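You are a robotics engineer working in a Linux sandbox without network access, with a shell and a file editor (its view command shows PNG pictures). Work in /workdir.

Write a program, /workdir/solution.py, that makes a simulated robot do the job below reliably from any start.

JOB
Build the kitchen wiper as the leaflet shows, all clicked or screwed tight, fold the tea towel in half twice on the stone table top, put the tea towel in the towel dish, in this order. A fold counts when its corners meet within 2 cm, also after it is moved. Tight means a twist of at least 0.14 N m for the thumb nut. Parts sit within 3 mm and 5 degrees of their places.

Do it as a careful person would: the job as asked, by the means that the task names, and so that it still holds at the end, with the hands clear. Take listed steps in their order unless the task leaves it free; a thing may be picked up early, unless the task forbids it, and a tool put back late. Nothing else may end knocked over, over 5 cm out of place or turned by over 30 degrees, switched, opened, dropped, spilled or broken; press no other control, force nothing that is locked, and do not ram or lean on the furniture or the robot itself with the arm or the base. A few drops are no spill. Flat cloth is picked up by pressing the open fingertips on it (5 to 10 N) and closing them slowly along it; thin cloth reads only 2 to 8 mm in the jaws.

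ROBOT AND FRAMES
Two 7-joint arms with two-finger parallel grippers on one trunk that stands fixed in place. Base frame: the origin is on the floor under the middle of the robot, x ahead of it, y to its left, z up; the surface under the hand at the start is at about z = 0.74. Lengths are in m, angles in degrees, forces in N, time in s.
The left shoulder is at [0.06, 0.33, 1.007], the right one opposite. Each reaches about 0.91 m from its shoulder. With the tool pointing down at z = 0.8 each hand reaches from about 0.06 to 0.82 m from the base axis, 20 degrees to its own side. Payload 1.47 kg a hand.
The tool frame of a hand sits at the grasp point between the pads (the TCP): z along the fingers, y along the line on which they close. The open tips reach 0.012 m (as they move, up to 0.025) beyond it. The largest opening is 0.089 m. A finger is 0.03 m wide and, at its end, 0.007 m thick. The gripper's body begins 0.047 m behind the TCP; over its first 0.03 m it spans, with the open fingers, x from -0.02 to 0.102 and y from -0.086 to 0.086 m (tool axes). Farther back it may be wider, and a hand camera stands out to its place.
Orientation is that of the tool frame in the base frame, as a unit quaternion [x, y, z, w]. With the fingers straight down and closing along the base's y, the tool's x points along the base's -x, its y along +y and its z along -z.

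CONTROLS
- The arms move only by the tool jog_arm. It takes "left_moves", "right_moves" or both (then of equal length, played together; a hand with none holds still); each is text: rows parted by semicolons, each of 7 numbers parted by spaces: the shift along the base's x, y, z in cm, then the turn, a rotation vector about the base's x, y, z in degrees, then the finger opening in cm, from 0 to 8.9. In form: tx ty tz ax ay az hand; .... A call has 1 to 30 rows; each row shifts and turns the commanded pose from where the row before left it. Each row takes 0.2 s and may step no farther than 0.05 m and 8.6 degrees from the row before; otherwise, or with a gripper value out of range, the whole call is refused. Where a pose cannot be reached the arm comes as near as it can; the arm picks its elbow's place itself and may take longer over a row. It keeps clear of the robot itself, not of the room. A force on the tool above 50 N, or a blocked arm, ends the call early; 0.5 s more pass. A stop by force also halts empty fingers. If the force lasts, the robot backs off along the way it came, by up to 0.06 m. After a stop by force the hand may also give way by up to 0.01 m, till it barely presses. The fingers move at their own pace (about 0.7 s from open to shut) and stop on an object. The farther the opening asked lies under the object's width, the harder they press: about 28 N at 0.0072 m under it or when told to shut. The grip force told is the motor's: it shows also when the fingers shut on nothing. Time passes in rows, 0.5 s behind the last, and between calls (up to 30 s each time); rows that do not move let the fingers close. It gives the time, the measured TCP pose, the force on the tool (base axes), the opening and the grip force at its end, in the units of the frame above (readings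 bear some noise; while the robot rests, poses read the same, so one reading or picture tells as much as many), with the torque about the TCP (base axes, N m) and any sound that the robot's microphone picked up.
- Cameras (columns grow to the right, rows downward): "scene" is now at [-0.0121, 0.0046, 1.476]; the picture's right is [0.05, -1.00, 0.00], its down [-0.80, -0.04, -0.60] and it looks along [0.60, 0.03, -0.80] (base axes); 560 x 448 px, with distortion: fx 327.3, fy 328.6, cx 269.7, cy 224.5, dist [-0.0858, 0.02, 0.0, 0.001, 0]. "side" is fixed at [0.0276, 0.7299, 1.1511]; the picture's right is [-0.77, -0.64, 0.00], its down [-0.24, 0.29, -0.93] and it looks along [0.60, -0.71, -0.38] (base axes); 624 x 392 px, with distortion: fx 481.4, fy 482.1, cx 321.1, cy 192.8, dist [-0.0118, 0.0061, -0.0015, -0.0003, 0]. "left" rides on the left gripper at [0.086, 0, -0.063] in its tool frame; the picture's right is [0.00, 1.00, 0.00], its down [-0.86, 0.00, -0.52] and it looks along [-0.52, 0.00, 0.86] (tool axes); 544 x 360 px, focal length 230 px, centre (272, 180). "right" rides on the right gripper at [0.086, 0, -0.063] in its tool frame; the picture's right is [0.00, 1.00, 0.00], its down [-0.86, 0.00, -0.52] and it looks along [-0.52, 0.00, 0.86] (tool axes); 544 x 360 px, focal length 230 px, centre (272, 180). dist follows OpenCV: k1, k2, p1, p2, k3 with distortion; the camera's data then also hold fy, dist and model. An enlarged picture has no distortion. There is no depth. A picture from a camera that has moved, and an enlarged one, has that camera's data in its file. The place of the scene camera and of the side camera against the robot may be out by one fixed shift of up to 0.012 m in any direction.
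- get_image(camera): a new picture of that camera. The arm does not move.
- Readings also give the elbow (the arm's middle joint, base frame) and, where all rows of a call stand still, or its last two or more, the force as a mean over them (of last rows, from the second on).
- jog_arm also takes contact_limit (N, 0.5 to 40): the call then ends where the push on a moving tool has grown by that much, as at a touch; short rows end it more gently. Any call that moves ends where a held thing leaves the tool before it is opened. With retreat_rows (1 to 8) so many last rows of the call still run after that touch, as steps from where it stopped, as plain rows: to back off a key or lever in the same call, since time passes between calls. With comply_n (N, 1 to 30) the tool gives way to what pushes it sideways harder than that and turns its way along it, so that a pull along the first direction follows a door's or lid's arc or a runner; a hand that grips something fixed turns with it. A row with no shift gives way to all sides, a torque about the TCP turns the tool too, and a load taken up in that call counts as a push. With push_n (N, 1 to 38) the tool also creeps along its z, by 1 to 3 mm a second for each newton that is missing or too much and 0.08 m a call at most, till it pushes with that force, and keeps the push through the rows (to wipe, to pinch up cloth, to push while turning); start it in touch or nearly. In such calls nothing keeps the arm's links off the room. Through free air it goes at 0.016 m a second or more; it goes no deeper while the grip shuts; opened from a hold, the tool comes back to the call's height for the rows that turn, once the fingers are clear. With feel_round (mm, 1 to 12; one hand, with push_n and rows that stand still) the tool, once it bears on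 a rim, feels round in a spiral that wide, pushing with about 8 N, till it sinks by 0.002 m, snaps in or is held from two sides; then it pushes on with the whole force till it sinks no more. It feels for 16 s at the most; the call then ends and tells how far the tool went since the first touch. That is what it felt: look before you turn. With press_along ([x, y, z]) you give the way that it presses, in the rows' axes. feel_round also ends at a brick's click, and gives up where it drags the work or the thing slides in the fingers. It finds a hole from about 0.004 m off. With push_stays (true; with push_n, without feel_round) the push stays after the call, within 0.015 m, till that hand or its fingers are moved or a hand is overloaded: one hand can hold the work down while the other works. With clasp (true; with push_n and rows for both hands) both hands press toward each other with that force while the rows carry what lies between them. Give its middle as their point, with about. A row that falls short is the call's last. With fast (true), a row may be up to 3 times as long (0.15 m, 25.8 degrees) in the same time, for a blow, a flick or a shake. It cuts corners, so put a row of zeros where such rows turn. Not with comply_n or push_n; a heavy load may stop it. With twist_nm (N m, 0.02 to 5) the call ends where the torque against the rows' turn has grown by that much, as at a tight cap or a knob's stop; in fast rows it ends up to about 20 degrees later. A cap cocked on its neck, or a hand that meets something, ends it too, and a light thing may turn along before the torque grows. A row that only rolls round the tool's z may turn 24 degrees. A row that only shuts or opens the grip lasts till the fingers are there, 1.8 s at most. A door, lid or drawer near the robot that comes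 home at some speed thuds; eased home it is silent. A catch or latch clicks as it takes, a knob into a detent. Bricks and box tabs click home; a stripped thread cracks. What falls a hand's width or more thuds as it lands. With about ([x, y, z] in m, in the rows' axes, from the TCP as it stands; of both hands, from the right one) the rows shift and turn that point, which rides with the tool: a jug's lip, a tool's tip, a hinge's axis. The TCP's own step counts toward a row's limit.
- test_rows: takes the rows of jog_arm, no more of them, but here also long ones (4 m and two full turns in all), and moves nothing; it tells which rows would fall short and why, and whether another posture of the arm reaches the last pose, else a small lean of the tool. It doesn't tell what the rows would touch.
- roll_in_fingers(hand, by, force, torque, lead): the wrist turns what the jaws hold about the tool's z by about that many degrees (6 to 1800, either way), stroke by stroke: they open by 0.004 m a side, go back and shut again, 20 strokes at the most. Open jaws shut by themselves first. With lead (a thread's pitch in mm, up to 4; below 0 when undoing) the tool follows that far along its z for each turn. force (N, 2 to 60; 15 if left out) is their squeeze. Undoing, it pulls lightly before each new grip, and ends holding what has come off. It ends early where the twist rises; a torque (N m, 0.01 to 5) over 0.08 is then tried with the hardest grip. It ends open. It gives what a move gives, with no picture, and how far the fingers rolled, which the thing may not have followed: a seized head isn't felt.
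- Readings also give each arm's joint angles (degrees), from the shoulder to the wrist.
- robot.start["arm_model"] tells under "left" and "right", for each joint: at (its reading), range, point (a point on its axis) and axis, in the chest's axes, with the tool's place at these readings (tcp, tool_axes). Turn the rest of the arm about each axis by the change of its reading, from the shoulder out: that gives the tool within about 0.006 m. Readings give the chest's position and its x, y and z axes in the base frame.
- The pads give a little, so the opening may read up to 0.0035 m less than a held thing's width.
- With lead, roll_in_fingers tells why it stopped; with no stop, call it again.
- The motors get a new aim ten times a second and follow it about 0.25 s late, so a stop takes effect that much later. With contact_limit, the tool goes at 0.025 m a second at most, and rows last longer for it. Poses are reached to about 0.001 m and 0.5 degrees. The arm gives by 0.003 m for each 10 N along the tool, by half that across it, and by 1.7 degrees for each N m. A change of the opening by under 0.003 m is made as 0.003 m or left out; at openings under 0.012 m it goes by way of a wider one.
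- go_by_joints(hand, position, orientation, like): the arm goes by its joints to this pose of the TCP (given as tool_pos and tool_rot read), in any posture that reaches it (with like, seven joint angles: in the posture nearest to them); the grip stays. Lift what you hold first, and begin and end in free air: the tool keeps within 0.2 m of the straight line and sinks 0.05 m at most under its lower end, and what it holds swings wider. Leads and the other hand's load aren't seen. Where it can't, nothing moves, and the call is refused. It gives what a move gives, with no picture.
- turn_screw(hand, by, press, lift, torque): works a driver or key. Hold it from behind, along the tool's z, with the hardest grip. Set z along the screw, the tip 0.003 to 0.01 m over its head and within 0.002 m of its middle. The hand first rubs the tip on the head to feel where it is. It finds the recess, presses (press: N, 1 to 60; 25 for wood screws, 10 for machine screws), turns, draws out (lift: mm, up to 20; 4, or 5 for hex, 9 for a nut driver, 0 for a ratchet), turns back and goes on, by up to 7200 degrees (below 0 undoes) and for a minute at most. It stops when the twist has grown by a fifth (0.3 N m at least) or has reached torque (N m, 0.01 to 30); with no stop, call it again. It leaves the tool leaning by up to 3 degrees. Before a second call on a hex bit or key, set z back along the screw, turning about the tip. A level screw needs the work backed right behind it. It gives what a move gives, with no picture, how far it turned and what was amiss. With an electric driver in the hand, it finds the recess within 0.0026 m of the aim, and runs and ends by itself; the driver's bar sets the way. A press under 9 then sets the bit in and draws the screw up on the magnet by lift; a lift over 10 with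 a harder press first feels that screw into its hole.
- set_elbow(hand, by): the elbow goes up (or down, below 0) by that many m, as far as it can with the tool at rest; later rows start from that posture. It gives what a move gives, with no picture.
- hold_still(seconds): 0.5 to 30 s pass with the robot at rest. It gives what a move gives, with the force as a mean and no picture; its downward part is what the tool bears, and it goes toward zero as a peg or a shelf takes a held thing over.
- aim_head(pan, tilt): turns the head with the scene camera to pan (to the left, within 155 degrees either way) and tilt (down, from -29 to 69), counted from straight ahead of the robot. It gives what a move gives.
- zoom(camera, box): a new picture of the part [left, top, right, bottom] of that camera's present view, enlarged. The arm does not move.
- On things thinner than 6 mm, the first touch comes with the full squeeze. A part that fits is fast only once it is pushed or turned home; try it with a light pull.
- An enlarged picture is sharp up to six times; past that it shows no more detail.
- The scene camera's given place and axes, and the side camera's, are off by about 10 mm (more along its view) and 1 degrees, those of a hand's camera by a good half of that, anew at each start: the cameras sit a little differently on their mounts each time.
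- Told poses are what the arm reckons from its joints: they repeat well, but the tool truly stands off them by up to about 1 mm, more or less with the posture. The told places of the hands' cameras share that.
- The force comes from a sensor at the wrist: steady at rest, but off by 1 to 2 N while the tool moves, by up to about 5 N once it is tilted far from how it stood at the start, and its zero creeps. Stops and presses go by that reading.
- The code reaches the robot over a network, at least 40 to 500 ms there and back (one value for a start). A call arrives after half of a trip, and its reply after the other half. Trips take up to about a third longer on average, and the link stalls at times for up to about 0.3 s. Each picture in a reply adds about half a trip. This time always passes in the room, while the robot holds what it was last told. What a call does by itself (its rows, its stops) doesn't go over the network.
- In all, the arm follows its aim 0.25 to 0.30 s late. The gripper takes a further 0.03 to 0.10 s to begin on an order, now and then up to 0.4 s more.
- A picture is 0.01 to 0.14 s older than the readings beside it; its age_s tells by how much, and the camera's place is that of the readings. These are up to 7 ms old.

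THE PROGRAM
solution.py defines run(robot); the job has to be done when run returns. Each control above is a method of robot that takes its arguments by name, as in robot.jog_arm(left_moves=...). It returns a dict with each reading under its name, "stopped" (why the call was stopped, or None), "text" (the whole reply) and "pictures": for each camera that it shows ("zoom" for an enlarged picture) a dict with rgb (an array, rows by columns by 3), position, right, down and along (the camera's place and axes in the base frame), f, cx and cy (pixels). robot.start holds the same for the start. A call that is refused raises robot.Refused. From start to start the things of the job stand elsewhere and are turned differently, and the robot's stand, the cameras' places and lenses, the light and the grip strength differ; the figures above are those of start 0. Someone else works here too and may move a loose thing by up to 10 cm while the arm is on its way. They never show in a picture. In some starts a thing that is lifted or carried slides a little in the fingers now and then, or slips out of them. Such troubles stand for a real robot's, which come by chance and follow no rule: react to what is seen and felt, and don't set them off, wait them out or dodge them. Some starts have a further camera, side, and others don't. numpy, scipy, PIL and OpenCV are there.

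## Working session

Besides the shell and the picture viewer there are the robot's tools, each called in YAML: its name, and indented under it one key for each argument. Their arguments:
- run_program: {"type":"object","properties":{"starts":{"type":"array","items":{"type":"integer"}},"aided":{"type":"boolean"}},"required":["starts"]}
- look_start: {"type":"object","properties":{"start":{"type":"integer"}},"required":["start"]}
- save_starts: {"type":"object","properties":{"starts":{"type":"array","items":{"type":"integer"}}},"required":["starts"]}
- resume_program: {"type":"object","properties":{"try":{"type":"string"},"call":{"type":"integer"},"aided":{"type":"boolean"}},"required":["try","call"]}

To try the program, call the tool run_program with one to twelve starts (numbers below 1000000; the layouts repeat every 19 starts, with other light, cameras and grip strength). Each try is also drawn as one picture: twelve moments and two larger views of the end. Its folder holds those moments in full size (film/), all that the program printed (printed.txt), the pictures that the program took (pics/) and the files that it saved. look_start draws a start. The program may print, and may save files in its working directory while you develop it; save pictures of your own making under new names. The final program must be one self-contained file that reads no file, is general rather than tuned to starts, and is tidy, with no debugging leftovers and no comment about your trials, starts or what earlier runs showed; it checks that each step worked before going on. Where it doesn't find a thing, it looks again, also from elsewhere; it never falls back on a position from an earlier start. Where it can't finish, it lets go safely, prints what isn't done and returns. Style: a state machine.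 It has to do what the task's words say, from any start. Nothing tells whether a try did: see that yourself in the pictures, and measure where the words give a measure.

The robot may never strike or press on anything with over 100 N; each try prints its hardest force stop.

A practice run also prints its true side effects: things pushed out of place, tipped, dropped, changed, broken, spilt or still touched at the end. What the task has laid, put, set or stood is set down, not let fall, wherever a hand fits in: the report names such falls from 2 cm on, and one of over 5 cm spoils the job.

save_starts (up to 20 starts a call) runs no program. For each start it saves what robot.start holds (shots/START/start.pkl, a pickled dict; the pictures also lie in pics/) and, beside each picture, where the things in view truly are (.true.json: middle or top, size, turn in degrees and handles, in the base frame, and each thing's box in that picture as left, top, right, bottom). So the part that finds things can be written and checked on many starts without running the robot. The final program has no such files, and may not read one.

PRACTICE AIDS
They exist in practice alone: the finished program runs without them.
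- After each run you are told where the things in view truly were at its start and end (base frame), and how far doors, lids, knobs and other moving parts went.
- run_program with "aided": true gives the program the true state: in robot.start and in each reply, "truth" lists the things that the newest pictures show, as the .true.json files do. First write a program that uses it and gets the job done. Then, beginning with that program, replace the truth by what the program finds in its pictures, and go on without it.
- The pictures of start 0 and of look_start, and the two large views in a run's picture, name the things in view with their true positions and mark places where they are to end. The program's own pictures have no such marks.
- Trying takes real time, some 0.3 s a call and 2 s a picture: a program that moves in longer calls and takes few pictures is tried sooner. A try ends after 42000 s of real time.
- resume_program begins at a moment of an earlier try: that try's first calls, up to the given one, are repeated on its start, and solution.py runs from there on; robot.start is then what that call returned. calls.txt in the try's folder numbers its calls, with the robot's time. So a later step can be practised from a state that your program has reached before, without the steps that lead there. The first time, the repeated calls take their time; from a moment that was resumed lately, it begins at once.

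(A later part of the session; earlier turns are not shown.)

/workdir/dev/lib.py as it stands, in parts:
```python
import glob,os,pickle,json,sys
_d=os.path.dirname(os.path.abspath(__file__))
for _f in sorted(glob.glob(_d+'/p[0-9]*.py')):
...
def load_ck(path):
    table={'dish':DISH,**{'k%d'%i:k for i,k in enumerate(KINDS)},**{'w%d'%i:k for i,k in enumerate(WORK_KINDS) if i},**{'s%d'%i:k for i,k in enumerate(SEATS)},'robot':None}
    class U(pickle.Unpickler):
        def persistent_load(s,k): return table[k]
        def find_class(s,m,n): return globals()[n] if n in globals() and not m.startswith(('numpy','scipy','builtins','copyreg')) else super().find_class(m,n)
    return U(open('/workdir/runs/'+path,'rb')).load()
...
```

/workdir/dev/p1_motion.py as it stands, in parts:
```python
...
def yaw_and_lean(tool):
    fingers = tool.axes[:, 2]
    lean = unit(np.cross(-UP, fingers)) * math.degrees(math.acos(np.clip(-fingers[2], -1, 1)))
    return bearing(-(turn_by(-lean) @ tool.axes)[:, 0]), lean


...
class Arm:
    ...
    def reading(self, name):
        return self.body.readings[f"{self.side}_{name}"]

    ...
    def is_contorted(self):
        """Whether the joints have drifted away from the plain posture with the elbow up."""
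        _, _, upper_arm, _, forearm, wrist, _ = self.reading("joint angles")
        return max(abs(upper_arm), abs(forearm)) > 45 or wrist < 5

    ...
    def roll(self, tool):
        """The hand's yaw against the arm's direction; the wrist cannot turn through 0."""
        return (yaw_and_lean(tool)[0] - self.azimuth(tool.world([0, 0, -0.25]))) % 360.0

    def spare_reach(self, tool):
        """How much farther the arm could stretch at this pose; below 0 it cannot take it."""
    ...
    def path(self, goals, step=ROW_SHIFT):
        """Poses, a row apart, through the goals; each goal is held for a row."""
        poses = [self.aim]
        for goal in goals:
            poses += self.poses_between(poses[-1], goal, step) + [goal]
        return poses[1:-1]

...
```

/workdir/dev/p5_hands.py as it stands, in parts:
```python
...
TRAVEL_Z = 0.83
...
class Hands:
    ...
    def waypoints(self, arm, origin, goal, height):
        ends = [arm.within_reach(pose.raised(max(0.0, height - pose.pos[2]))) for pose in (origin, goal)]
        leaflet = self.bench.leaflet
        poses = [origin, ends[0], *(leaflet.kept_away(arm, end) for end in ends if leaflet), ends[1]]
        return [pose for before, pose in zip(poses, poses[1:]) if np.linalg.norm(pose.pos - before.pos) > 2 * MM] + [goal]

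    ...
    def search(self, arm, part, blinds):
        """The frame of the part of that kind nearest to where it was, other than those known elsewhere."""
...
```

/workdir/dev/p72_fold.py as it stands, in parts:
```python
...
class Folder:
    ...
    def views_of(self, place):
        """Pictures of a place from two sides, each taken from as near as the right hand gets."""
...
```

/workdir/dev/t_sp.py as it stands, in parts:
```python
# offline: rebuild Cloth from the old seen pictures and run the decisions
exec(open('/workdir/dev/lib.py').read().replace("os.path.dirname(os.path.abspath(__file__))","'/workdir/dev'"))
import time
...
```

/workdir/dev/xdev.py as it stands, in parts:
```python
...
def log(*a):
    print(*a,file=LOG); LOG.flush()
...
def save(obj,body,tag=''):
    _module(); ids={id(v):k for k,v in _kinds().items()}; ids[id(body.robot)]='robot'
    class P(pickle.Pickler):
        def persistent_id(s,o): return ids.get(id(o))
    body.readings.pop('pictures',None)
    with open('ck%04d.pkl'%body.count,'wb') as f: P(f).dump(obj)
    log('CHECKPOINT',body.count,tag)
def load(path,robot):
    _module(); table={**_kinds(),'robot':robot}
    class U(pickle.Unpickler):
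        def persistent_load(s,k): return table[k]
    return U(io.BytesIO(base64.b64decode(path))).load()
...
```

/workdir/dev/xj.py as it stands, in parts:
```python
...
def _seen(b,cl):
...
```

```bash
cd /workdir/runs; grep -n "^85[5-9]\|^86[0-3]" 068_start52/log.txt | cut -c1-260; grep -n "^ *85[5-8]" 068_start52/calls.txt | cut -c1-600; cd ../dev; cat > /tmp/t.py <<'EOF'
exec(open('/workdir/dev/lib.py').read().replace("os.path.dirname(os.path.abspath(__file__))","'/workdir/dev'"))
job=load_ck('068_start52/ck0856.pkl'); a=job.body.right
print(a.reading('joint angles'),a.spare_reach(a.pose),a.roll(a.pose),a.model['range'])
F=job.folder
def tour(arm,ls):
    w=job.hands.waypoints(a,a.aim,ls[0],TRAVEL_Z)
    for p in w: print('w',p.pos,yaw_and_lean(p))
    print([round(float(a.spare_reach(p)),3) for p in a.path(w)])
job.hands.tour=tour; F.views_of(job.bench.dish.middle)
EOF
python3 /tmp/t.py
```

```text
1231:855 t1262.6 jog_ r 4  [ 0.626  -0.1012  0.8107] y-90.1 l27.0 F [0.2 1.7 0.1] Tz 0.13 g 0.0166 0.1 J9/38 
1232:856 t1264.5 jog_ r 4  [ 0.6239 -0.1021  0.8403] y-90.3 l26.9 F [-0.1  1.5  0.2] Tz 0.11 g 0.0166 0.1 J15/18 
1235:857 t1266.2 jog_ r 30  [ 0.6235 -0.1439  0.8619] y-107.4 l24.9 F [-0.1  0.8  1. ] Tz 0.06 g 0.0884 0.1 J16/9 right hand out of reach, approached as far as the arm can: row 5 (row 5: joint 4 at its end (1 is at the shoulder); short by 0.01 m and 4.0 degree
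1236:858 t1267.0 jog_ r 24  [ 0.6261 -0.1512  0.8661] y-110.8 l24.6 F [0.1 1.2 0.1] Tz 0.09 g 0.0884 0.2 J15/9 right hand out of reach, approached as far as the arm can: row 1 (row 1: joint 4 at its end (1 is at the shoulder); short by 0.01 m and 3.0 degrees)
1243:859 t1267.8 jog_ r 25  [ 0.6275 -0.1589  0.8708] y-114.4 l24.2 F [0.  1.2 0.6] Tz 0.09 g 0.0884 0.0 J14/9 right hand out of reach, approached as far as the arm can: row 1 (row 1: joint 4 at its end (1 is at the shoulder); short by 0.01 m and 4.0 degrees)
1244:860 t1268.6 jog_ r 23  [ 0.6285 -0.1666  0.8757] y-117.8 l24.3 F [0.  1.5 0.4] Tz 0.11 g 0.0884 0.1 J14/9 right hand out of reach, approached as far as the arm can: row 1 (row 1: joint 4 at its end (1 is at the shoulder); short by 0.01 m and 3.0 degrees)
1251:861 t1269.3 jog_ r 24  [ 0.6304 -0.1743  0.8811] y-120.9 l23.9 F [0.2 1.7 1.1] Tz 0.1 g 0.0884 0.0 J13/8 right hand out of reach, approached as far as the arm can: row 1 (row 1: joint 4 at its end (1 is at the shoulder); short by 0.01 m and 4.0 degrees)
1252:862 t1270.1 jog_ r 22  [ 0.6317 -0.1814  0.8842] y-124.4 l23.5 F [0.  1.3 0.7] Tz 0.08 g 0.0884 0.0 J13/8 right hand out of reach, approached as far as the arm can: row 1 (row 1: joint 4 at its end (1 is at the shoulder); short by 0.01 m and 3.0 degrees)
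1259:863 t1270.9 jog_ r 23  [ 0.634  -0.1895  0.8896] y-127.9 l23.6 F [-0.3  1.4  0.4] Tz 0.09 g 0.0884 0.0 J12/8 right hand out of reach, approached as far as the arm can: row 1 (row 1: joint 4 at its end (1 is at the shoulder); short by 0.01 m and 4.0 degree
855:855 1262.6 s jog_arm
856:856 1264.5 s jog_arm
857:857 1266.2 s jog_arm
858:858 1267.0 s jog_arm
[15.3, 75.9, 18.3, 17.1, -6.7, 112.5, -67.2] -0.00031717809577425093 251.51893157146685 [[-175.  175.]
 [-116.  118.]
 [-175.  175.]
 [  -3.  181.]
 [-175.  175.]
 [ -95.  178.]
 [-175.  175.]]
w [ 0.6214 -0.1028  0.8406] (-90.00000000000001, array([ 1.1785, 27.2412, -0.    ]))
w [ 0.6135 -0.5283  1.06  ] (89.99999999999999, array([ 0., -0.,  0.]))
w [ 0.6135 -0.5283  1.06  ] (89.99999999999999, array([ 0., -0.,  0.]))
[0.001, 0.001, 0.009, 0.017, 0.024, 0.031, 0.037, 0.043, 0.048, 0.053, 0.057, 0.061, 0.065, 0.068, 0.07, 0.072, 0.073, 0.074, 0.074, 0.074, 0.074, 0.072, 0.071, 0.068, 0.066, 0.062, 0.059, 0.055, 0.055, 0.055]
```

```bash
cd /workdir/runs; for s in 45 46 47; do echo == $s; awk '/^STATE fold_crosswise/{f=1} /^STATE spread|SETBACK the fingers met/{if(f)exit} f' 068_start$s/log.txt | grep -e '^LAY' -e size -e haul -e RESULT | cut -c1-190; done; awk '/^STATE stow/{f=1} /^STATE find_dish/{if(f)exit} f' 068_start47/log.txt | grep -v -e zoom -e get_image -e LAY| cut -c1-170
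```

```text
== 45
  haul [ 0.55  -0.1    0.754] 0 180 270 115
LAY hang max 21 ahead [-11. -12.  -3.  -3.] side [61. 45. 53. 53.] z [75. 62. 67. 70.] 0.004 [0.607, -0.598]
LAY hauled max 11 ahead [-154. -156. -151. -147.] side [56. 51. 55. 57.] z [4. 4. 2. 1.] 0.004 [0.607, -0.598]
LAY landed max 11 ahead [-162. -164. -159. -156.] side [54. 48. 53. 55.] z [4. 4. 2. 1.] 0.004 [0.607, -0.598]
RESULT seen [ 0.483 -0.1  ] open 0.26/0.27 merits [(0.97, 4.3), (0.94, 1.5), (0.91, 4.8), (0.93, 3.8)] edges 4 true [6, 4, 7, 6, 4, 10] top 14
  size [127.3134 183.8155 127.8322 177.1793]
  haul [ 0.6719 -0.593   0.758 ] 5 97 95 110
LAY hang max 35 ahead [ 5.  0. 10. 10.] side [80. 57. 62. 58.] z [94. 68. 71. 70.] 0.0045 [0.607, -0.598]
LAY hauled max 34 ahead [-100. -124. -120. -116.] side [79. 55. 59. 58.] z [ 7. 11.  6.  5.] 0.0045 [0.607, -0.598]
LAY landed max 35 ahead [-133. -158. -153. -148.] side [79. 54. 57. 57.] z [ 8. 11.  6.  5.] 0.0045 [0.607, -0.598]
RESULT seen [ 0.606 -0.6  ] open 0.27/0.28 merits [(0.41, 2.7), (0.89, 3.5), (0.45, 6.3)] edges 9 true [35, 5, 8, 27, 29, 12] top 23
  size [123.094  182.6438 150.8567 182.955 ]
== 46
  haul [ 0.55  -0.1    0.754] 0 180 270 115
LAY hang max 24 ahead [-11. -10.  -7.  -2.] side [66. 45. 56. 59.] z [77. 65. 66. 71.] 0.0044 [0.633, -0.375]
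LAY hauled max 19 ahead [-148. -156. -152. -148.] side [66. 49. 58. 59.] z [2. 6. 2. 1.] 0.0044 [0.633, -0.375]
LAY landed max 19 ahead [-156. -164. -160. -156.] side [64. 47. 56. 57.] z [2. 6. 2. 1.] 0.0044 [0.633, -0.375]
RESULT seen [ 0.483 -0.1  ] open 0.26/0.28 merits [(0.73, 4.8), (0.95, 2.6), (0.94, 3.9), (0.53, 5.5)] edges 4 true [19, 4, 11, 7, 9, 14] top 22
  size [123.8453 185.2396 133.142  178.971 ]
  haul [ 0.701  -0.3794  0.758 ] -4 -85 -94 95
LAY hang max 69 ahead [-40.  -1.   3.   8.] side [92. 56. 67. 61.] z [107.  68.  70.  68.] 0.0039 [0.633, -0.375]
LAY hauled max 50 ahead [ -95. -129. -125. -124.] side [91. 59. 66. 64.] z [26. 10.  7.  5.] 0.0039 [0.633, -0.375]
LAY landed max 51 ahead [-122. -158. -153. -152.] side [92. 58. 66. 65.] z [25. 10.  7.  5.] 0.0039 [0.633, -0.375]
RESULT seen [ 0.67  -0.373] open 0.28/0.28 merits [(0.65, 2.0), (0.87, 1.4), (0.6, 1.6)] edges 5 true [50, 3, 10, 42, 41, 10] top 44
  size [138.4195 155.3223 161.9203 193.5412]
  haul [ 0.55  -0.1    0.754] 0 -95 -90 92
== 47
  haul [ 0.598 -0.1    0.754] 0 180 270 116
LAY hang max 25 ahead [ -8.   6. -13. -18.] side [44. 44. 56. 41.] z [63. 66. 76. 64.] 0.0043 [0.63, -0.602]
LAY hauled max 12 ahead [-152. -150. -147. -154.] side [43. 45. 52. 42.] z [2. 1. 5. 4.] 0.0043 [0.63, -0.602]
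LAY landed max 13 ahead [-162. -159. -157. -163.] side [41. 44. 51. 40.] z [2. 1. 6. 4.] 0.0043 [0.63, -0.602]
RESULT seen [ 0.524 -0.108] open 0.25/0.26 merits [(0.5, 4.0), (0.73, 2.5), (0.98, 1.5), (0.48, 6.2)] edges 4 true [4, 13, 9, 2, 12, 6] top 24
  size [124.0128 175.1607 136.4724 167.7975]
  haul [ 0.598 -0.1    0.754] 0 -84 -90 75
LAY hang max 40 ahead [ -8.  16. -16. -24.] side [56. 53. 62. 47.] z [67. 67. 80. 66.] 0.0041 [0.63, -0.602]
LAY hauled max 14 ahead [-152. -150. -147. -156.] side [54. 55. 56. 46.] z [2. 1. 5. 3.] 0.0041 [0.63, -0.602]
LAY landed max 14 ahead [-160. -158. -155. -164.] side [54. 55. 57. 46.] z [2. 1. 5. 3.] 0.0041 [0.63, -0.602]
RESULT seen [ 0.524 -0.104] open 0.24/0.25 merits [(0.76, 4.7), (0.97, 1.5), (0.69, 5.6)] edges 5 true [3, 14, 5, 9, 7, 12] top 23
  size [125.3031 177.1066 132.9443 166.8766]
  haul [ 0.6985 -0.5929  0.758 ] 8 95 98 110
LAY hang max 74 ahead [ 5.  8. 37. -7.] side [63. 59. 79. 57.] z [ 63.  61. 119.  64.] 0.0032 [0.63, -0.602]
LAY hauled max 76 ahead [-128. -125.  -70. -131.] side [62. 63. 92. 55.] z [ 7.  6. 38. 14.] 0.0032 [0.63, -0.602]
LAY landed max 79 ahead [-161. -157. -100. -163.] side [59. 60. 91. 51.] z [ 7.  6. 39. 13.] 0.0032 [0.63, -0.602]
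RESULT seen [ 0.659 -0.59 ] open 0.28/0.30 merits [(0.66, 2.0), (0.86, 2.5), (0.47, 4.4)] edges 6 true [4, 76, 68, 11, 71, 13] top 34
  size [134.3338 161.8306 166.7147 182.3905]
STATE stow_towel 12 
  haul [ 0.6985 -0.5929  0.758 ] 8 95 98 110
766 t1242.0 jog_ r 8  [ 0.611  -0.1003  0.8231] y95.0 l3.9 F [ 1.  -0.6  0. ] Tz 0.02 g 0.0405 0.1 J6/21 
  hover 0.06
768 t1244.0 jog_ r 1  [ 0.6118 -0.1003  0.7894] y95.0 l3.9 F [ 1.  -0.4 -0.2] Tz 0.02 g 0.0405 0.1 J6/21 
769 t1246.1 jog_ r 6 {'contact_limit': 3} [ 0.612  -0.1008  0.7669] y95.0 l4.0 F [ 1.4 -0.6  1. ] Tz 0.01 g 0.0405 0.1 J6/20 stopped in row 6 (right hand): TOUCH
770 t1249.8 jog_ r 9  [ 0.5955 -0.1013  0.7734] y94.4 l4.1 F [-0.1 -1.9  7.4] Tz 0.0 g 0.0035 27.8 J6/20 
771 t1257.2 jog_ r 30  [ 0.4676 -0.3881  0.9955] y96.1 l16.1 F [ 1.1 -0.8 -0.4] Tz -0.05 g 0.0032 28.2 J-15/9 
772 t1260.9 jog_ r 14  [ 0.3594 -0.6385  0.9944] y97.1 l30.1 F [ 0.9 -0.8 -0.8] Tz -0.04 g 0.0032 28.0 J-29/-6 
773 t1262.6 jog_ r 5  [ 0.3594 -0.6386  0.9944] y97.1 l30.1 F [ 1.  -0.7 -0.7] Tz -0.03 g 0.0032 27.7 J-29/-6 
775 t1265.5 jog_ r 10  [ 0.3594 -0.639   0.8339] y97.1 l30.1 F [ 0.9 -0.7 -0.3] Tz -0.04 g 0.0032 28.0 J-34/-2 
776 t1273.0 jog_ r 30  [ 0.6626 -0.5959  0.8368] y97.3 l18.5 F [ 1.1 -0.8 -0.3] Tz -0.04 g 0.0032 27.9 J-18/-0 
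777 t1273.9 jog_ r 1  [ 0.673  -0.5939  0.8368] y97.1 l17.3 F [ 1.2 -0.5 -0.2] Tz -0.03 g 0.0032 27.9 J-18/-0 
779 t1277.3 jog_ r 5 {'contact_limit': 4} [ 0.7016 -0.5888  0.7849] y97.1 l15.1 F [ 1.1 -0.7  0. ] Tz -0.04 g 0.0032 27.3 J-19/3 
781 t1278.7 jog_ r 1  [ 0.7012 -0.5893  0.7853] y97.1 l15.0 F [ 1.1 -0.7 -0.2] Tz -0.03 g 0.0151 0.0 J-19/3 
782 t1280.1 jog_ r 4  [ 0.7061 -0.5807  0.8189] y97.1 l15.0 F [ 1.  -0.5 -0.8] Tz -0.04 g 0.0151 0.4 J-18/3 
783 t1281.6 jog_ r 4  [ 0.706  -0.5807  0.8489] y97.1 l15.0 F [ 0.8 -0.4 -0.3] Tz -0.03 g 0.0151 0.5 J-17/2 
CHECKPOINT 783 find_dish
```

```bash
cd /workdir/dev; cat > stows.py <<'EOF'
# pictures before and after each stow/even-out
import sys,glob,re,subprocess
fs=[]
for r in sys.argv[1:]:
  for d in sorted(glob.glob(f'/workdir/runs/{r}*')):
    n=0; st=None; last=None
    for l in open(d+'/log.txt'):
        if l.startswith('STATE') and l.split()[1] in('fold_crosswise','stow_towel','even_out_towel'): st=l.split()[1]
        if l.startswith('RESULT seen'):
            n+=1
            if st=='fold_crosswise': fs+=[f'{d}/s{n-1:02d}_seen.png',f'{d}/s{n:02d}_seen.png']; print(d[14:],n,end='; ')
            st=None
from PIL import Image; import numpy as np,cv2
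ims=[]
for a,b in zip(fs[::2],fs[1::2]):
    A=np.array(Image.open(a).convert('RGB'));B=np.array(Image.open(b).convert('RGB'))
    im=np.vstack([A[140:300,40:440],A[420:440,:400],B[115:325,40:440],B[420:440,:400]]).copy(); cv2.putText(im,a.split('/')[3].replace('start',''),(2,200),0,0.6,(255,0,0),2); ims.append(im)
while len(ims)%4: ims.append(ims[0]*0)
Image.fromarray(np.vstack([np.hstack(ims[i:i+4]) for i in range(0,len(ims),4)])).save('/workdir/pics/m.png')
EOF
python3 stows.py 068
```

```text
068_start39 18; 068_start40 9; 068_start42 9; 068_start43 6; 068_start45 14; 068_start46 6; 068_start47 8; 068_start48 10; 068_start51 11; 068_start55 9; 
```

View /workdir/pics/m.png

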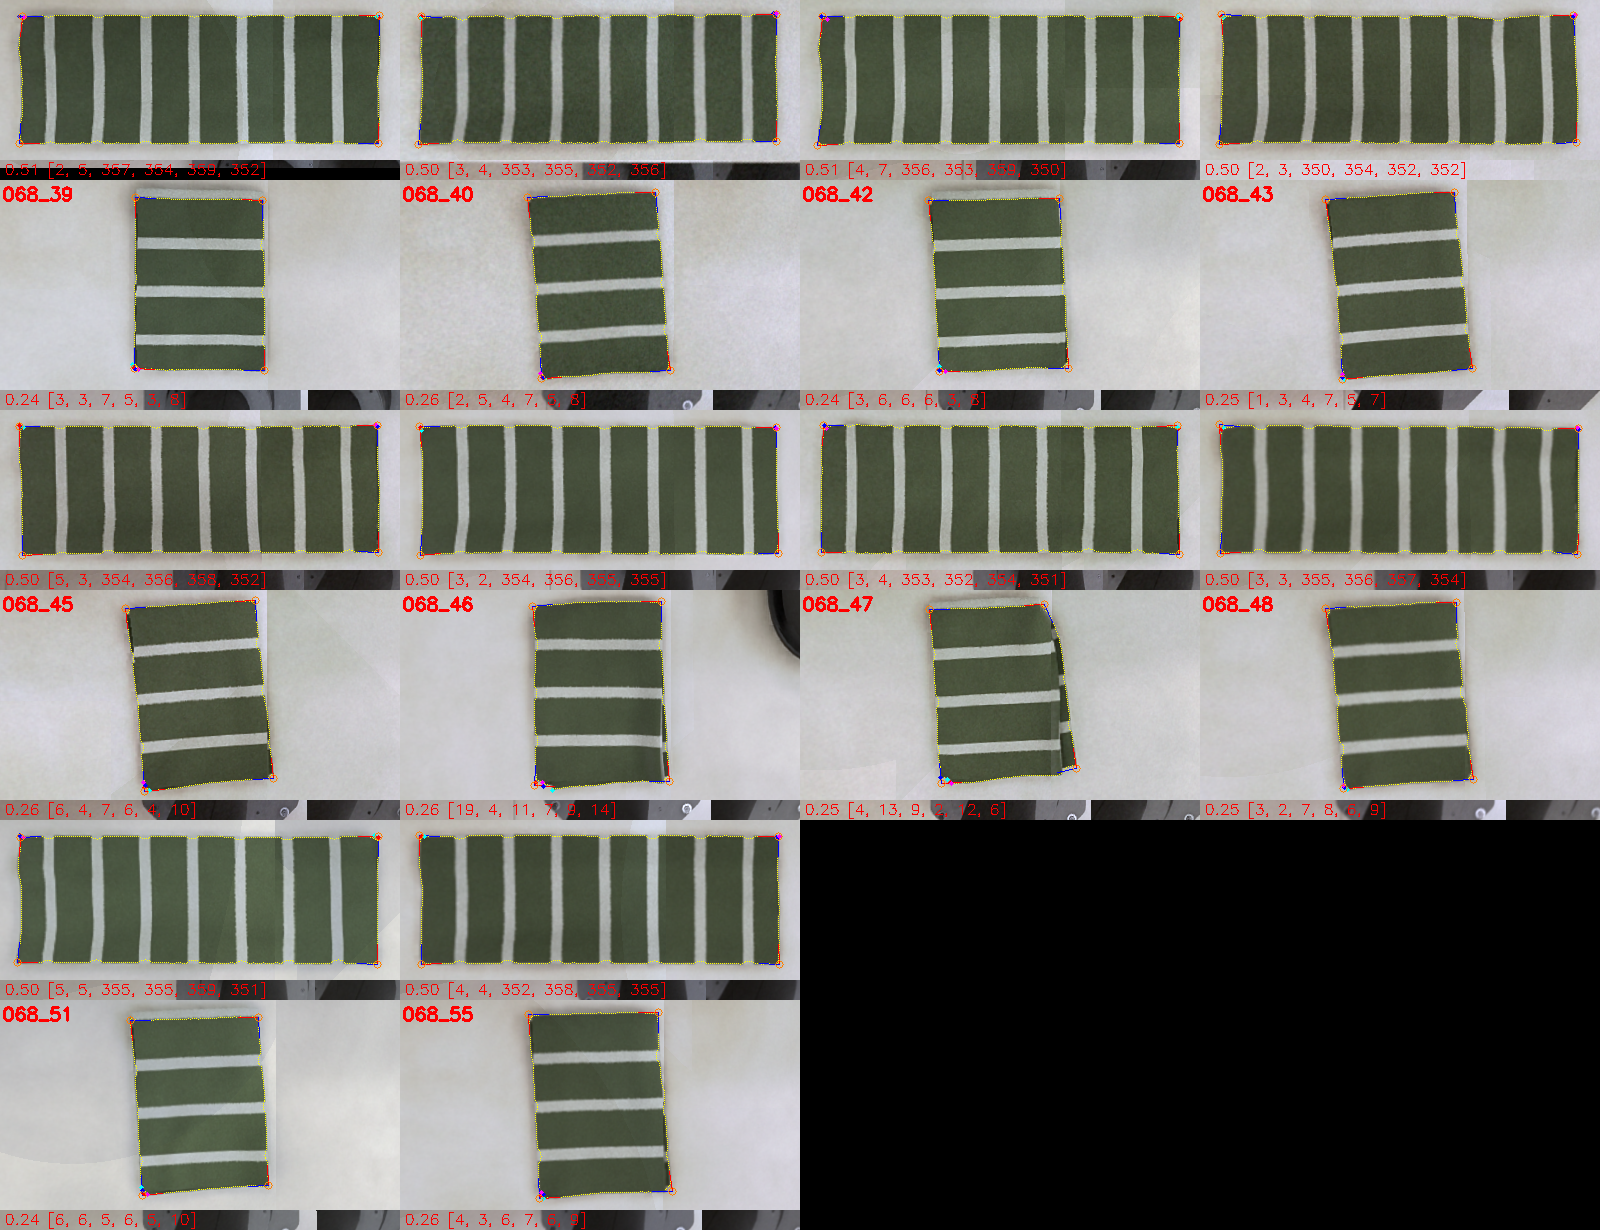

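```bash
cd /workdir; grep -n "DISH" dev/p3_parts.py | cut -c1-220
```

```text
114:DISH_SOLID = np.vstack([ring(radius, z, x, y, 24) for x, y in itertools.product((-57, 57), (-20, 20))
116:DISH = Kind("towel dish", 1, Shape([DISH_SOLID], (DARK,), play=1.5 * MM),
117:            [DISH_SOLID, block((-160, 160), (-35, 35), (28, 36))], "black", 33, 194, long_axis=0, reversible=True)
```

```bash
cd /workdir/runs; for f in 06[0-8]_start*/log.txt; do awk -v n=$(dirname $f|sed s/start//) '/^STATE/{st=$2} /^  haul/{s=s" |"substr(st,1,4)} /^LAY hang/{s=s" h"$4} /^LAY landed/{s=s" ->"$4; match($0,/z \[[^]]*\]/); z=substr($0,RSTART+2,RLENGTH-2); gsub(/[. ]+/,",",z); match($0,/\] 0\.00[0-9]*/); s=s z " g" substr($0,RSTART+6,RLENGTH-6)} /^RESULT seen/&&s{s=s" t"$NF} END{if(s)print n,substr(s,1,170)}' $f; done
```

```text
060_6  |fold h24 ->15[6,8,2,1,] g41 t18 |even
061_6  |fold h17 ->11[7,5,3,1,] g43 t17 |even h23
062_6  |fold h18 ->10[7,6,2,1,] g41 t16 |stow h19 ->14[12,11,6,5,] g43
063_0  |fold h19 ->10[7,6,2,1,] g48 t14 |stow h20 ->13[,9,10,7,5,] g44 t22
063_15  |fold h26 ->8[5,4,3,1,] g44 t15 |stow h27 ->17[8,9,7,5,] g44 t24
063_18  |fold h21 ->8[6,5,2,1,] g43 t14 |stow h34 ->12[10,10,6,5,] g43 t21
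063_7  |fold h12 ->8[2,1,6,4,] g46 t15 |stow h13 ->7[6,5,9,7,] g46 t20
063_8  |fold h20 ->12[11,10,2,1,] g41 t13 |stow h23 ->16[15,14,6,5,] g43 t24
066_1  |fold t0.94] |even t0.9] |stow t0.67]
066_11  |fold t0.92] |stow t0.61]
066_13  |fold t0.84] |stow t0.88]
066_14  |fold t0.8] t0.83] t0.74] t0.7] t0.88]
066_17  |fold t0.97] |even t0.92] |stow t0.41]
066_18  |fold h13 ->13[2,1,2,1,] g43 t18 |even h21 ->9[2,1,5,4,] g47 t13 |stow h19 ->6[6,5,9,8,] g43 t19
066_3  |fold h19 ->6[2,2,4,3,] g47 t14 |stow h18 ->15[8,6,9,7,] g43 t24
066_4  |fold t0.94] t0.39] t0.45]
066_5  |fold h20 ->11[2,2,5,3,] g43 t15 |stow h25 ->18[6,5,7,7,] g39 t25
066_6  |fold h16 ->9[6,5,2,1,] g41 t15 |stow h19 ->13[,8,10,7,5,] g41 t25
067_11  |fold h16 ->5[2,1,5,4,] g36 t13 |stow h16 ->12[7,5,8,9,] g44 t26
067_12  |fold h31 ->7[3,2,6,5,] g4 t15 |stow h30 ->9[,8,6,11,8,] g44 t20
067_16  |fold h22 ->8[2,1,6,4,] g45 t15 |stow h19 ->10[7,5,8,8,] g45 t24
067_20  |fold h20 ->10[6,5,3,1,] g45 t14 |stow h16 ->11[12,10,7,5,] g45 t19
067_21  |fold t32
067_32  |fold h24 ->8[2,1,6,4,] g43 t15 |stow h23 ->9[,6,5,10,8,] g43 t19
067_33  |fold h23 ->7[5,4,4,1,] g44 t14 |stow h24 ->17[6,9,7,5,] g44 t25
067_6  |fold h27 ->9[2,1,5,4,] g43 t14 |stow h28 ->12[,6,5,11,8,] g43 t19
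068_39  |fold h21 ->8[2,1,4,3,] g4 t16 |stow h19 ->13[7,5,7,7,] g44 t21
068_40  |fold h21 ->8[7,6,2,1,] g41 t15 |stow h21 ->10[10,10,7,5,] g43 t24
068_42  |fold h24 ->8[2,1,5,3,] g44 t15 |stow h20 ->12[,6,5,12,8,] g44 t23
068_43  |fold h18 ->7[6,4,2,1,] g44 t15 |stow h22 ->9[11,10,7,5,] g44 t20
068_45  |fold h21 ->11[4,4,2,1,] g4 t14 |stow h35 ->35[,8,11,6,5,] g45 t23 t43 t46 t43
068_46  |fold h24 ->19[2,6,2,1,] g44 t22 |stow h69 ->51[25,10,7,5,] g39 t44 |even t44 |even
068_47  |fold h25 ->13[2,1,6,4,] g43 t24 |even h40 ->14[2,1,5,3,] g41 t23 |stow h74 ->79[,7,6,39,13,] g32 t34 t34 t34 t34 t34 t34 t34 t34 t34 t34 t34 t34 t34 t34 t34 t34 t34
068_48  |fold h37 ->9[8,8,2,1,] g44 t15 |stow h39 ->16[12,13,7,5,] g44 t24
068_51  |fold h28 ->10[2,2,6,6,] g44 t18 |stow h26 ->11[,7,5,11,11,] g53 t25
068_52  |fold h18 ->6[2,1,7,5,] g48
068_55  |fold h25 ->8[8,7,2,1,] g38 t13 |stow h26 ->9[13,12,7,5,] g45 t19
```

```bash
cd /workdir/dev; cat > /tmp/t.py <<'EOF'
import glob,re,numpy as np
np.set_printoptions(precision=1,suppress=True,linewidth=200)
for d in sorted(glob.glob('/workdir/runs/06[678]_*')):
    n=0; st=None; out=''
    for l in open(d+'/log.txt'):
        if l.startswith('STATE'): st=l.split()[1]
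        if l.startswith('RESULT seen'): n+=1
        if l.startswith('STATE fold_crosswise'):
            t=np.load(f'{d}/s{n:02d}_plan.npz')['true']
            if t.ndim: out+=' z1'+str(t[:,2]*1000-740)+' dx'+str((t[[0,3],0]-t[[1,2],0])*1000)+' dy'+str((t[[0,3],1]-t[[1,2],1])*1000)
        if l.startswith('LAY hang'):
            a,s,z=[np.array(x.split(),float) for x in re.findall(r'\[([^\],]*)\]',l)[:3]]
            P=np.c_[a,s,z]; out+=' %s hang %s %s'%(st[:4],(P[0]-P[1]).astype(int),(P[3]-P[2]).astype(int))
        if l.startswith('LAY landed'): out+=' ->'+l.split()[3]
    if out: print(d[14:].replace('start',''),out)
EOF
python3 /tmp/t.py; awk '/^STATE even_out/{f=1} f' ../runs/068_start46/log.txt | grep -v -e zoom -e get_image -e LAY -e CHECK| head -44 | cut -c1-150 | tail -28
```

```text
066_18  z1[1. 2. 2. 1.] dx[-4. -4.] dy[ 0. -3.] fold hang [-1 -4 -5] [ 8 -5 -5] ->13 even hang [-1  1  0] [ 12 -10  -7] ->9 stow hang [-2 -1  0] [  9 -10  -9] ->6
066_3  z1[2. 3. 3. 1.] dx[-3. -1.] dy[-2.  0.] fold hang [-7 -7 -3] [ -3 -12 -10] ->6 stow hang [-1  2  3] [ -4 -13 -12] ->15
066_5  z1[1. 2. 3. 1.] dx[ 0. -2.] dy[ 1. -2.] fold hang [-1 -4 -8] [  1 -12 -12] ->11 stow hang [-1  2 -4] [ -5 -15 -17] ->18
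066_6  z1[3. 1. 1. 3.] dx[2. 0.] dy[2. 2.] fold hang [-1 13  6] [6 6 7] ->9 stow hang [-1 16 10] [ 6 -4  1] ->13
067_11  z1[2. 2. 2. 1.] dx[-3. -4.] dy[-6. -9.] fold hang [-2  0 -4] [ -3 -12  -7] ->5 stow hang [-1  2 -1] [ -6 -12  -8] ->12
067_12  z1[1. 2. 1. 1.] dx[-3. -2.] dy[ -2. -38.] fold hang [-16  -3  -5] [  3 -19  -9] ->7 stow hang [-16   5   2] [  4 -15 -11] ->9
067_16  z1[1. 2. 3. 1.] dx[-2. -2.] dy[-4. -4.] fold hang [-5  1 -6] [  5 -11  -9] ->8 stow hang [0 6 0] [ -1 -10  -8] ->10
067_20  z1[4. 2. 1. 5.] dx[2. 0.] dy[4. 4.] fold hang [ 0 17 11] [ 2 -4  5] ->10 stow hang [ 0 12  9] [ 2 -8 -2] ->11
067_21  z1[1. 3. 2. 1.] dx[-2. -3.] dy[-1. -6.]
067_32  z1[2. 3. 2. 1.] dx[-2.  4.] dy[-3. -1.] fold hang [ 0  0 -6] [  1  -8 -11] ->8 stow hang [-1  6  1] [  0  -7 -11] ->9
067_33  z1[2. 1. 1. 2.] dx[3. 3.] dy[3. 3.] fold hang [ 6 16 11] [13  6  7] ->7 stow hang [ 0 20 14] [ 6 -6 -1] ->17
067_6  z1[1. 3. 2. 1.] dx[ 1. -2.] dy[ 1. -5.] fold hang [-3 -3 -4] [  1 -15 -11] ->9 stow hang [-2  0  1] [  0 -13 -10] ->12
068_39  z1[1. 2. 1. 1.] dx[-1. -1.] dy[-2. -5.] fold hang [-2 -1 -4] [  0 -15 -10] ->8 stow hang [-2  4  0] [  1 -14  -9] ->13
068_40  z1[4. 2. 1. 3.] dx[2. 0.] dy[-1. -3.] fold hang [-6 14 12] [1 3 6] ->8 stow hang [-8 15 12] [ 2 -4 -1] ->10
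068_42  z1[1. 2. 2. 1.] dx[-3. -3.] dy[-3. -6.] fold hang [-2 -1 -6] [ 12 -16  -7] ->8 stow hang [-1  3 -1] [  7 -16  -9] ->12
068_43  z1[2. 1. 1. 3.] dx[1. 2.] dy[ 2. -2.] fold hang [ 3 12 11] [10 -1  4] ->7 stow hang [ 4  8 10] [ 7 -9 -3] ->9
068_45  z1[2. 1. 2. 4.] dx[2. 2.] dy[4. 2.] fold hang [ 1 16 13] [0 0 3] ->11 stow hang [ 5 23 26] [ 0 -4 -1] ->35
068_46  z1[2. 1. 2. 4.] dx[ 3. -1.] dy[ 1. -1.] fold hang [-1 21 12] [5 3 5] ->19 stow hang [-39  36  39] [ 5 -6 -2] ->51
068_47  z1[1. 4. 2. 1.] dx[-1. -3.] dy[-1. -2.] fold hang [-14   0  -3] [ -5 -15 -12] ->13 even hang [-24   3   0] [ -8 -15 -14] ->14 stow hang [-3  4  2] [-44 -22 -55] ->79
068_48  z1[4. 3. 1. 3.] dx[-2.  2.] dy[2. 1.] fold hang [-7 12 12] [11  0  4] ->9 stow hang [-5 11 12] [ 8 -4 -1] ->16
068_51  z1[1. 2. 2. 1.] dx[-2. -2.] dy[-4. -4.] fold hang [ -2  -8 -10] [ -9 -12  -7] ->10 stow hang [ 1  6 -1] [-8 -9 -8] ->11
068_52  z1[1. 2. 4. 2.] dx[-2. -2.] dy[-1. -3.] fold hang [-5 -3 -6] [-3 -9 -7] ->6
068_55  z1[5. 3. 1. 4.] dx[0. 1.] dy[ 3. -3.] fold hang [-6 14 13] [2 0 1] ->8 stow hang [-9  6 10] [ 0 -3 -3] ->9
STATE look_at_towel 12 
701 t1054.1 jog_ r 6  [ 0.6387 -0.4853  1.0601] y90.2 l5.4 F [-0.3 -0.8 -0.9] Tz -0.02 g 0.0884 0.0 J-13/-2 
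705 t1056.2 jog_ r 6  [ 0.6596 -0.3136  1.0605] y90.0 l1.8 F [-0.3 -0.8 -0.8] Tz -0.03 g 0.0884 0.1 J0/2 
RESULT seen [ 0.657 -0.373] open 0.28/0.28 merits [(0.53, 1.0), (0.76, 2.1), (0.54, 0.6)] edges 6 true [50, 3, 9, 42, 41, 9] top 44
  size [137.7631 155.1825 161.4019 191.0257]
STATE even_out_towel 12 
  haul [ 0.55  -0.1    0.754] 0 -96 -90 92
709 t1062.8 jog_ r 24  [ 0.7408 -0.3844  0.8234] y-95.8 l3.9 F [-0.5 -0.9 -0.8] Tz -0.04 g 0.0395 0.1 J-17/26 
  hover 0.081
711 t1063.7 jog_ r 1  [ 0.7452 -0.3852  0.7939] y-96.0 l3.0 F [ 2.5 -1.5  6.6] Tz -0.08 g 0.04 2.1 J-17/25 
712 t1064.4 jog_ r 1  [ 0.7403 -0.3858  0.7867] y-95.8 l4.2 F [ 0.5 -3.6  6.5] Tz -0.07 g 0.04 0.7 J-16/25 
713 t1065.6 jog_ r 5 {'contact_limit': 3} [ 0.7417 -0.3854  0.7865] y-95.7 l3.7 F [-2.1 -0.5  3.2] Tz -0.04 g 0.0393 0.0 J-16/25 stopped in row 3 (rig
SETBACK the fingers met something on their way to the towel
STATE recover 12 
714 t1066.5 jog_ r 1  [ 0.7401 -0.3846  0.8241] y-95.6 l3.9 F [-0.4 -0.9 -5. ] Tz -0.03 g 0.0395 0.0 J-16/25 
715 t1067.2 jog_ r 1  [ 0.7433 -0.3865  0.8339] y-95.7 l3.6 F [-0.2 -1.1 -3.2] Tz -0.04 g 0.0395 0.2 J-16/25 
   wiper [0.475 0.49  0.74 ] -30.0 0.0 []
STATE find_dish 12 
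716 t1072.8 jog_ r 25  [ 0.6187 -0.4951  1.064 ] y89.8 l0.2 F [-0.3 -0.9 -3.2] Tz -0.03 g 0.0884 0.1 J-14/-3 
720 t1075.1 jog_ r 7  [ 0.6185 -0.3142  1.0628] y89.8 l0.2 F [-0.2 -0.9 -3.1] Tz -0.03 g 0.0884 0.0 J-0/2 
dish [(array([ 0.62  , -0.3758,  0.74  ]), 171, 0.07), (array([0.4481, 0.0434, 0.74  ]), 129, 0.1)]
SETBACK the towel dish was not found
STATE recover 12 
   wiper [0.475 0.49  0.74 ] -30.0 0.0 []
STATE find_dish 12 
724 t1077.3 jog_ r 6  [ 0.6184 -0.4943  1.0616] y89.8 l0.2 F [-0.4 -0.7 -2.8] Tz -0.04 g 0.0884 0.0 J-16/-0 
728 t1079.6 jog_ r 7  [ 0.6187 -0.3135  1.0613] y89.8 l0.4 F [-0.2 -0.8 -3.1] Tz -0.03 g 0.0884 0.1 J-2/5 
dish [(array([ 0.6172, -0.3751,  0.74  ]), 169, 0.06), (array([ 0.4822, -0.2104,  0.74  ]), 96, 0.06)]
```

```bash
cd /workdir/dev; sed -n 112,118p p3_parts.py; cat > ends.py <<'EOF'
# the look after each stow: size, truth, picture
import sys,glob,re
from PIL import Image; import numpy as np,cv2
ims=[]
for r in sys.argv[1:]:
  for d in sorted(glob.glob(f'/workdir/runs/{r}*')):
    n=0; st=None; L=open(d+'/log.txt').readlines()
    for i,l in enumerate(L):
        if l.startswith('STATE stow_towel'): st=1
        if l.startswith('RESULT seen'):
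            n+=1
            if st:
                name=d[14:].replace('start',''); t=re.search(r'true (\[.*?\])',l); print(name,n,L[i+1].strip(),t and t.group(1))
                z=np.load(f'{d}/s{n:02d}_plan.npz'); m=np.argwhere(z['mask']).mean(0).astype(int); im=np.clip(z['raw'].astype(float)*1.9,0,255).astype(np.uint8)
                if z['true'].ndim:
                    for k,q in enumerate(z['true']): cv2.circle(im,tuple(((q[:2]-z['low'][:2])*1000)[::-1].round().astype(int).tolist()),2,[(255,0,0),(0,255,255),(0,0,255),(255,0,255)][k],-1)
                im=np.ascontiguousarray(np.pad(im,((200,200),(200,200),(0,0)))[m[0]+85:m[0]+315,m[1]+105:m[1]+295][::-1,::-1]); cv2.putText(im,name,(2,12),0,0.45,(255,255,0),1); ims.append(im)
            st=None
while len(ims)%7: ims.append(ims[0]*0)
W=np.vstack([np.hstack(ims[i:i+7]) for i in range(0,len(ims),7)])
Image.fromarray(cv2.resize(W,None,fx=1.3,fy=1.3)).save('/workdir/pics/m.png')
EOF
python3 ends.py 066_start18 066_start3 066_start5 066_start6 067 068
```

```text
                    shape=Shape([ring(10.75, 17.6)], (BRIGHT,), [ring(4.4, 17)]),
                    shaded_shape=Shape(EYELET_SOLIDS, (BRIGHT, DARK, STEEL)))
DISH_SOLID = np.vstack([ring(radius, z, x, y, 24) for x, y in itertools.product((-57, 57), (-20, 20))
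                        for radius, z in ((77, 33), (77, 30), (63, 0))])
DISH = Kind("towel dish", 1, Shape([DISH_SOLID], (DARK,), play=1.5 * MM),
            [DISH_SOLID, block((-160, 160), (-35, 35), (28, 36))], "black", 33, 194, long_axis=0, reversible=True)
KINDS = (HEAD, STRIP, BAR, HANDLE, BUTTON, NUT, PAD, EYELET)
066_18 11 size [129.1752 172.1001 125.3093 170.3297] [2, 4, 5, 4, 5, 6]
066_3 13 size [129.0826 174.1806 122.4759 168.4261] [3, 15, 5, 11, 3, 12]
066_5 9 size [2093.6927 2030.2532   49.0053   26.2331] [8, 18, 7, 5, 13, 12]
066_6 8 size [127.2628 180.985  122.2285 177.8307] [13, 5, 9, 6, 5, 11]
067_11 9 size [129.3851 175.4953 126.8981 169.813 ] [4, 12, 5, 8, 5, 9]
067_12 10 size [129.3669 173.5931 125.1878 169.1121] [5, 4, 7, 6, 3, 9]
067_16 9 size [127.6112 173.396  127.6582 169.4815] [4, 7, 5, 9, 3, 10]
067_20 12 size [126.4796 184.0193 127.8971 181.0029] [3, 5, 6, 9, 5, 10]
067_32 9 size [129.2025 173.1321 126.5322 171.2525] [4, 5, 8, 5, 7, 8]
067_33 13 size [127.905  180.3334 130.1817 182.5463] [17, 5, 10, 8, 7, 11]
067_6 14 size [127.2705 172.2165 130.8404 168.4698] [3, 4, 10, 11, 8, 12]
068_39 19 size [129.5133 173.4623 127.3649 172.5771] [4, 6, 7, 11, 5, 13]
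068_40 10 size [130.6462 181.4801 127.8846 182.5621] [10, 3, 8, 5, 4, 9]
068_42 10 size [129.0849 175.8696 127.6708 171.4441] [5, 10, 6, 9, 4, 12]
068_43 7 size [126.5082 182.5245 129.008  181.841 ] [5, 4, 7, 7, 4, 9]
068_45 15 size [123.094  182.6438 150.8567 182.955 ] [35, 5, 8, 27, 29, 12]
068_46 7 size [138.4195 155.3223 161.9203 193.5412] [50, 3, 10, 42, 41, 10]
068_47 10 size [134.3338 161.8306 166.7147 182.3905] [4, 76, 68, 11, 71, 13]
068_48 11 size [127.4596 183.72   126.5987 180.2075] [7, 4, 14, 9, 8, 16]
068_51 12 size [127.0613 174.5165 127.8084 169.9069] [5, 6, 7, 8, 5, 11]
068_55 10 size [127.0369 184.0061 125.8071 181.3589] [3, 4, 6, 8, 5, 9]
```

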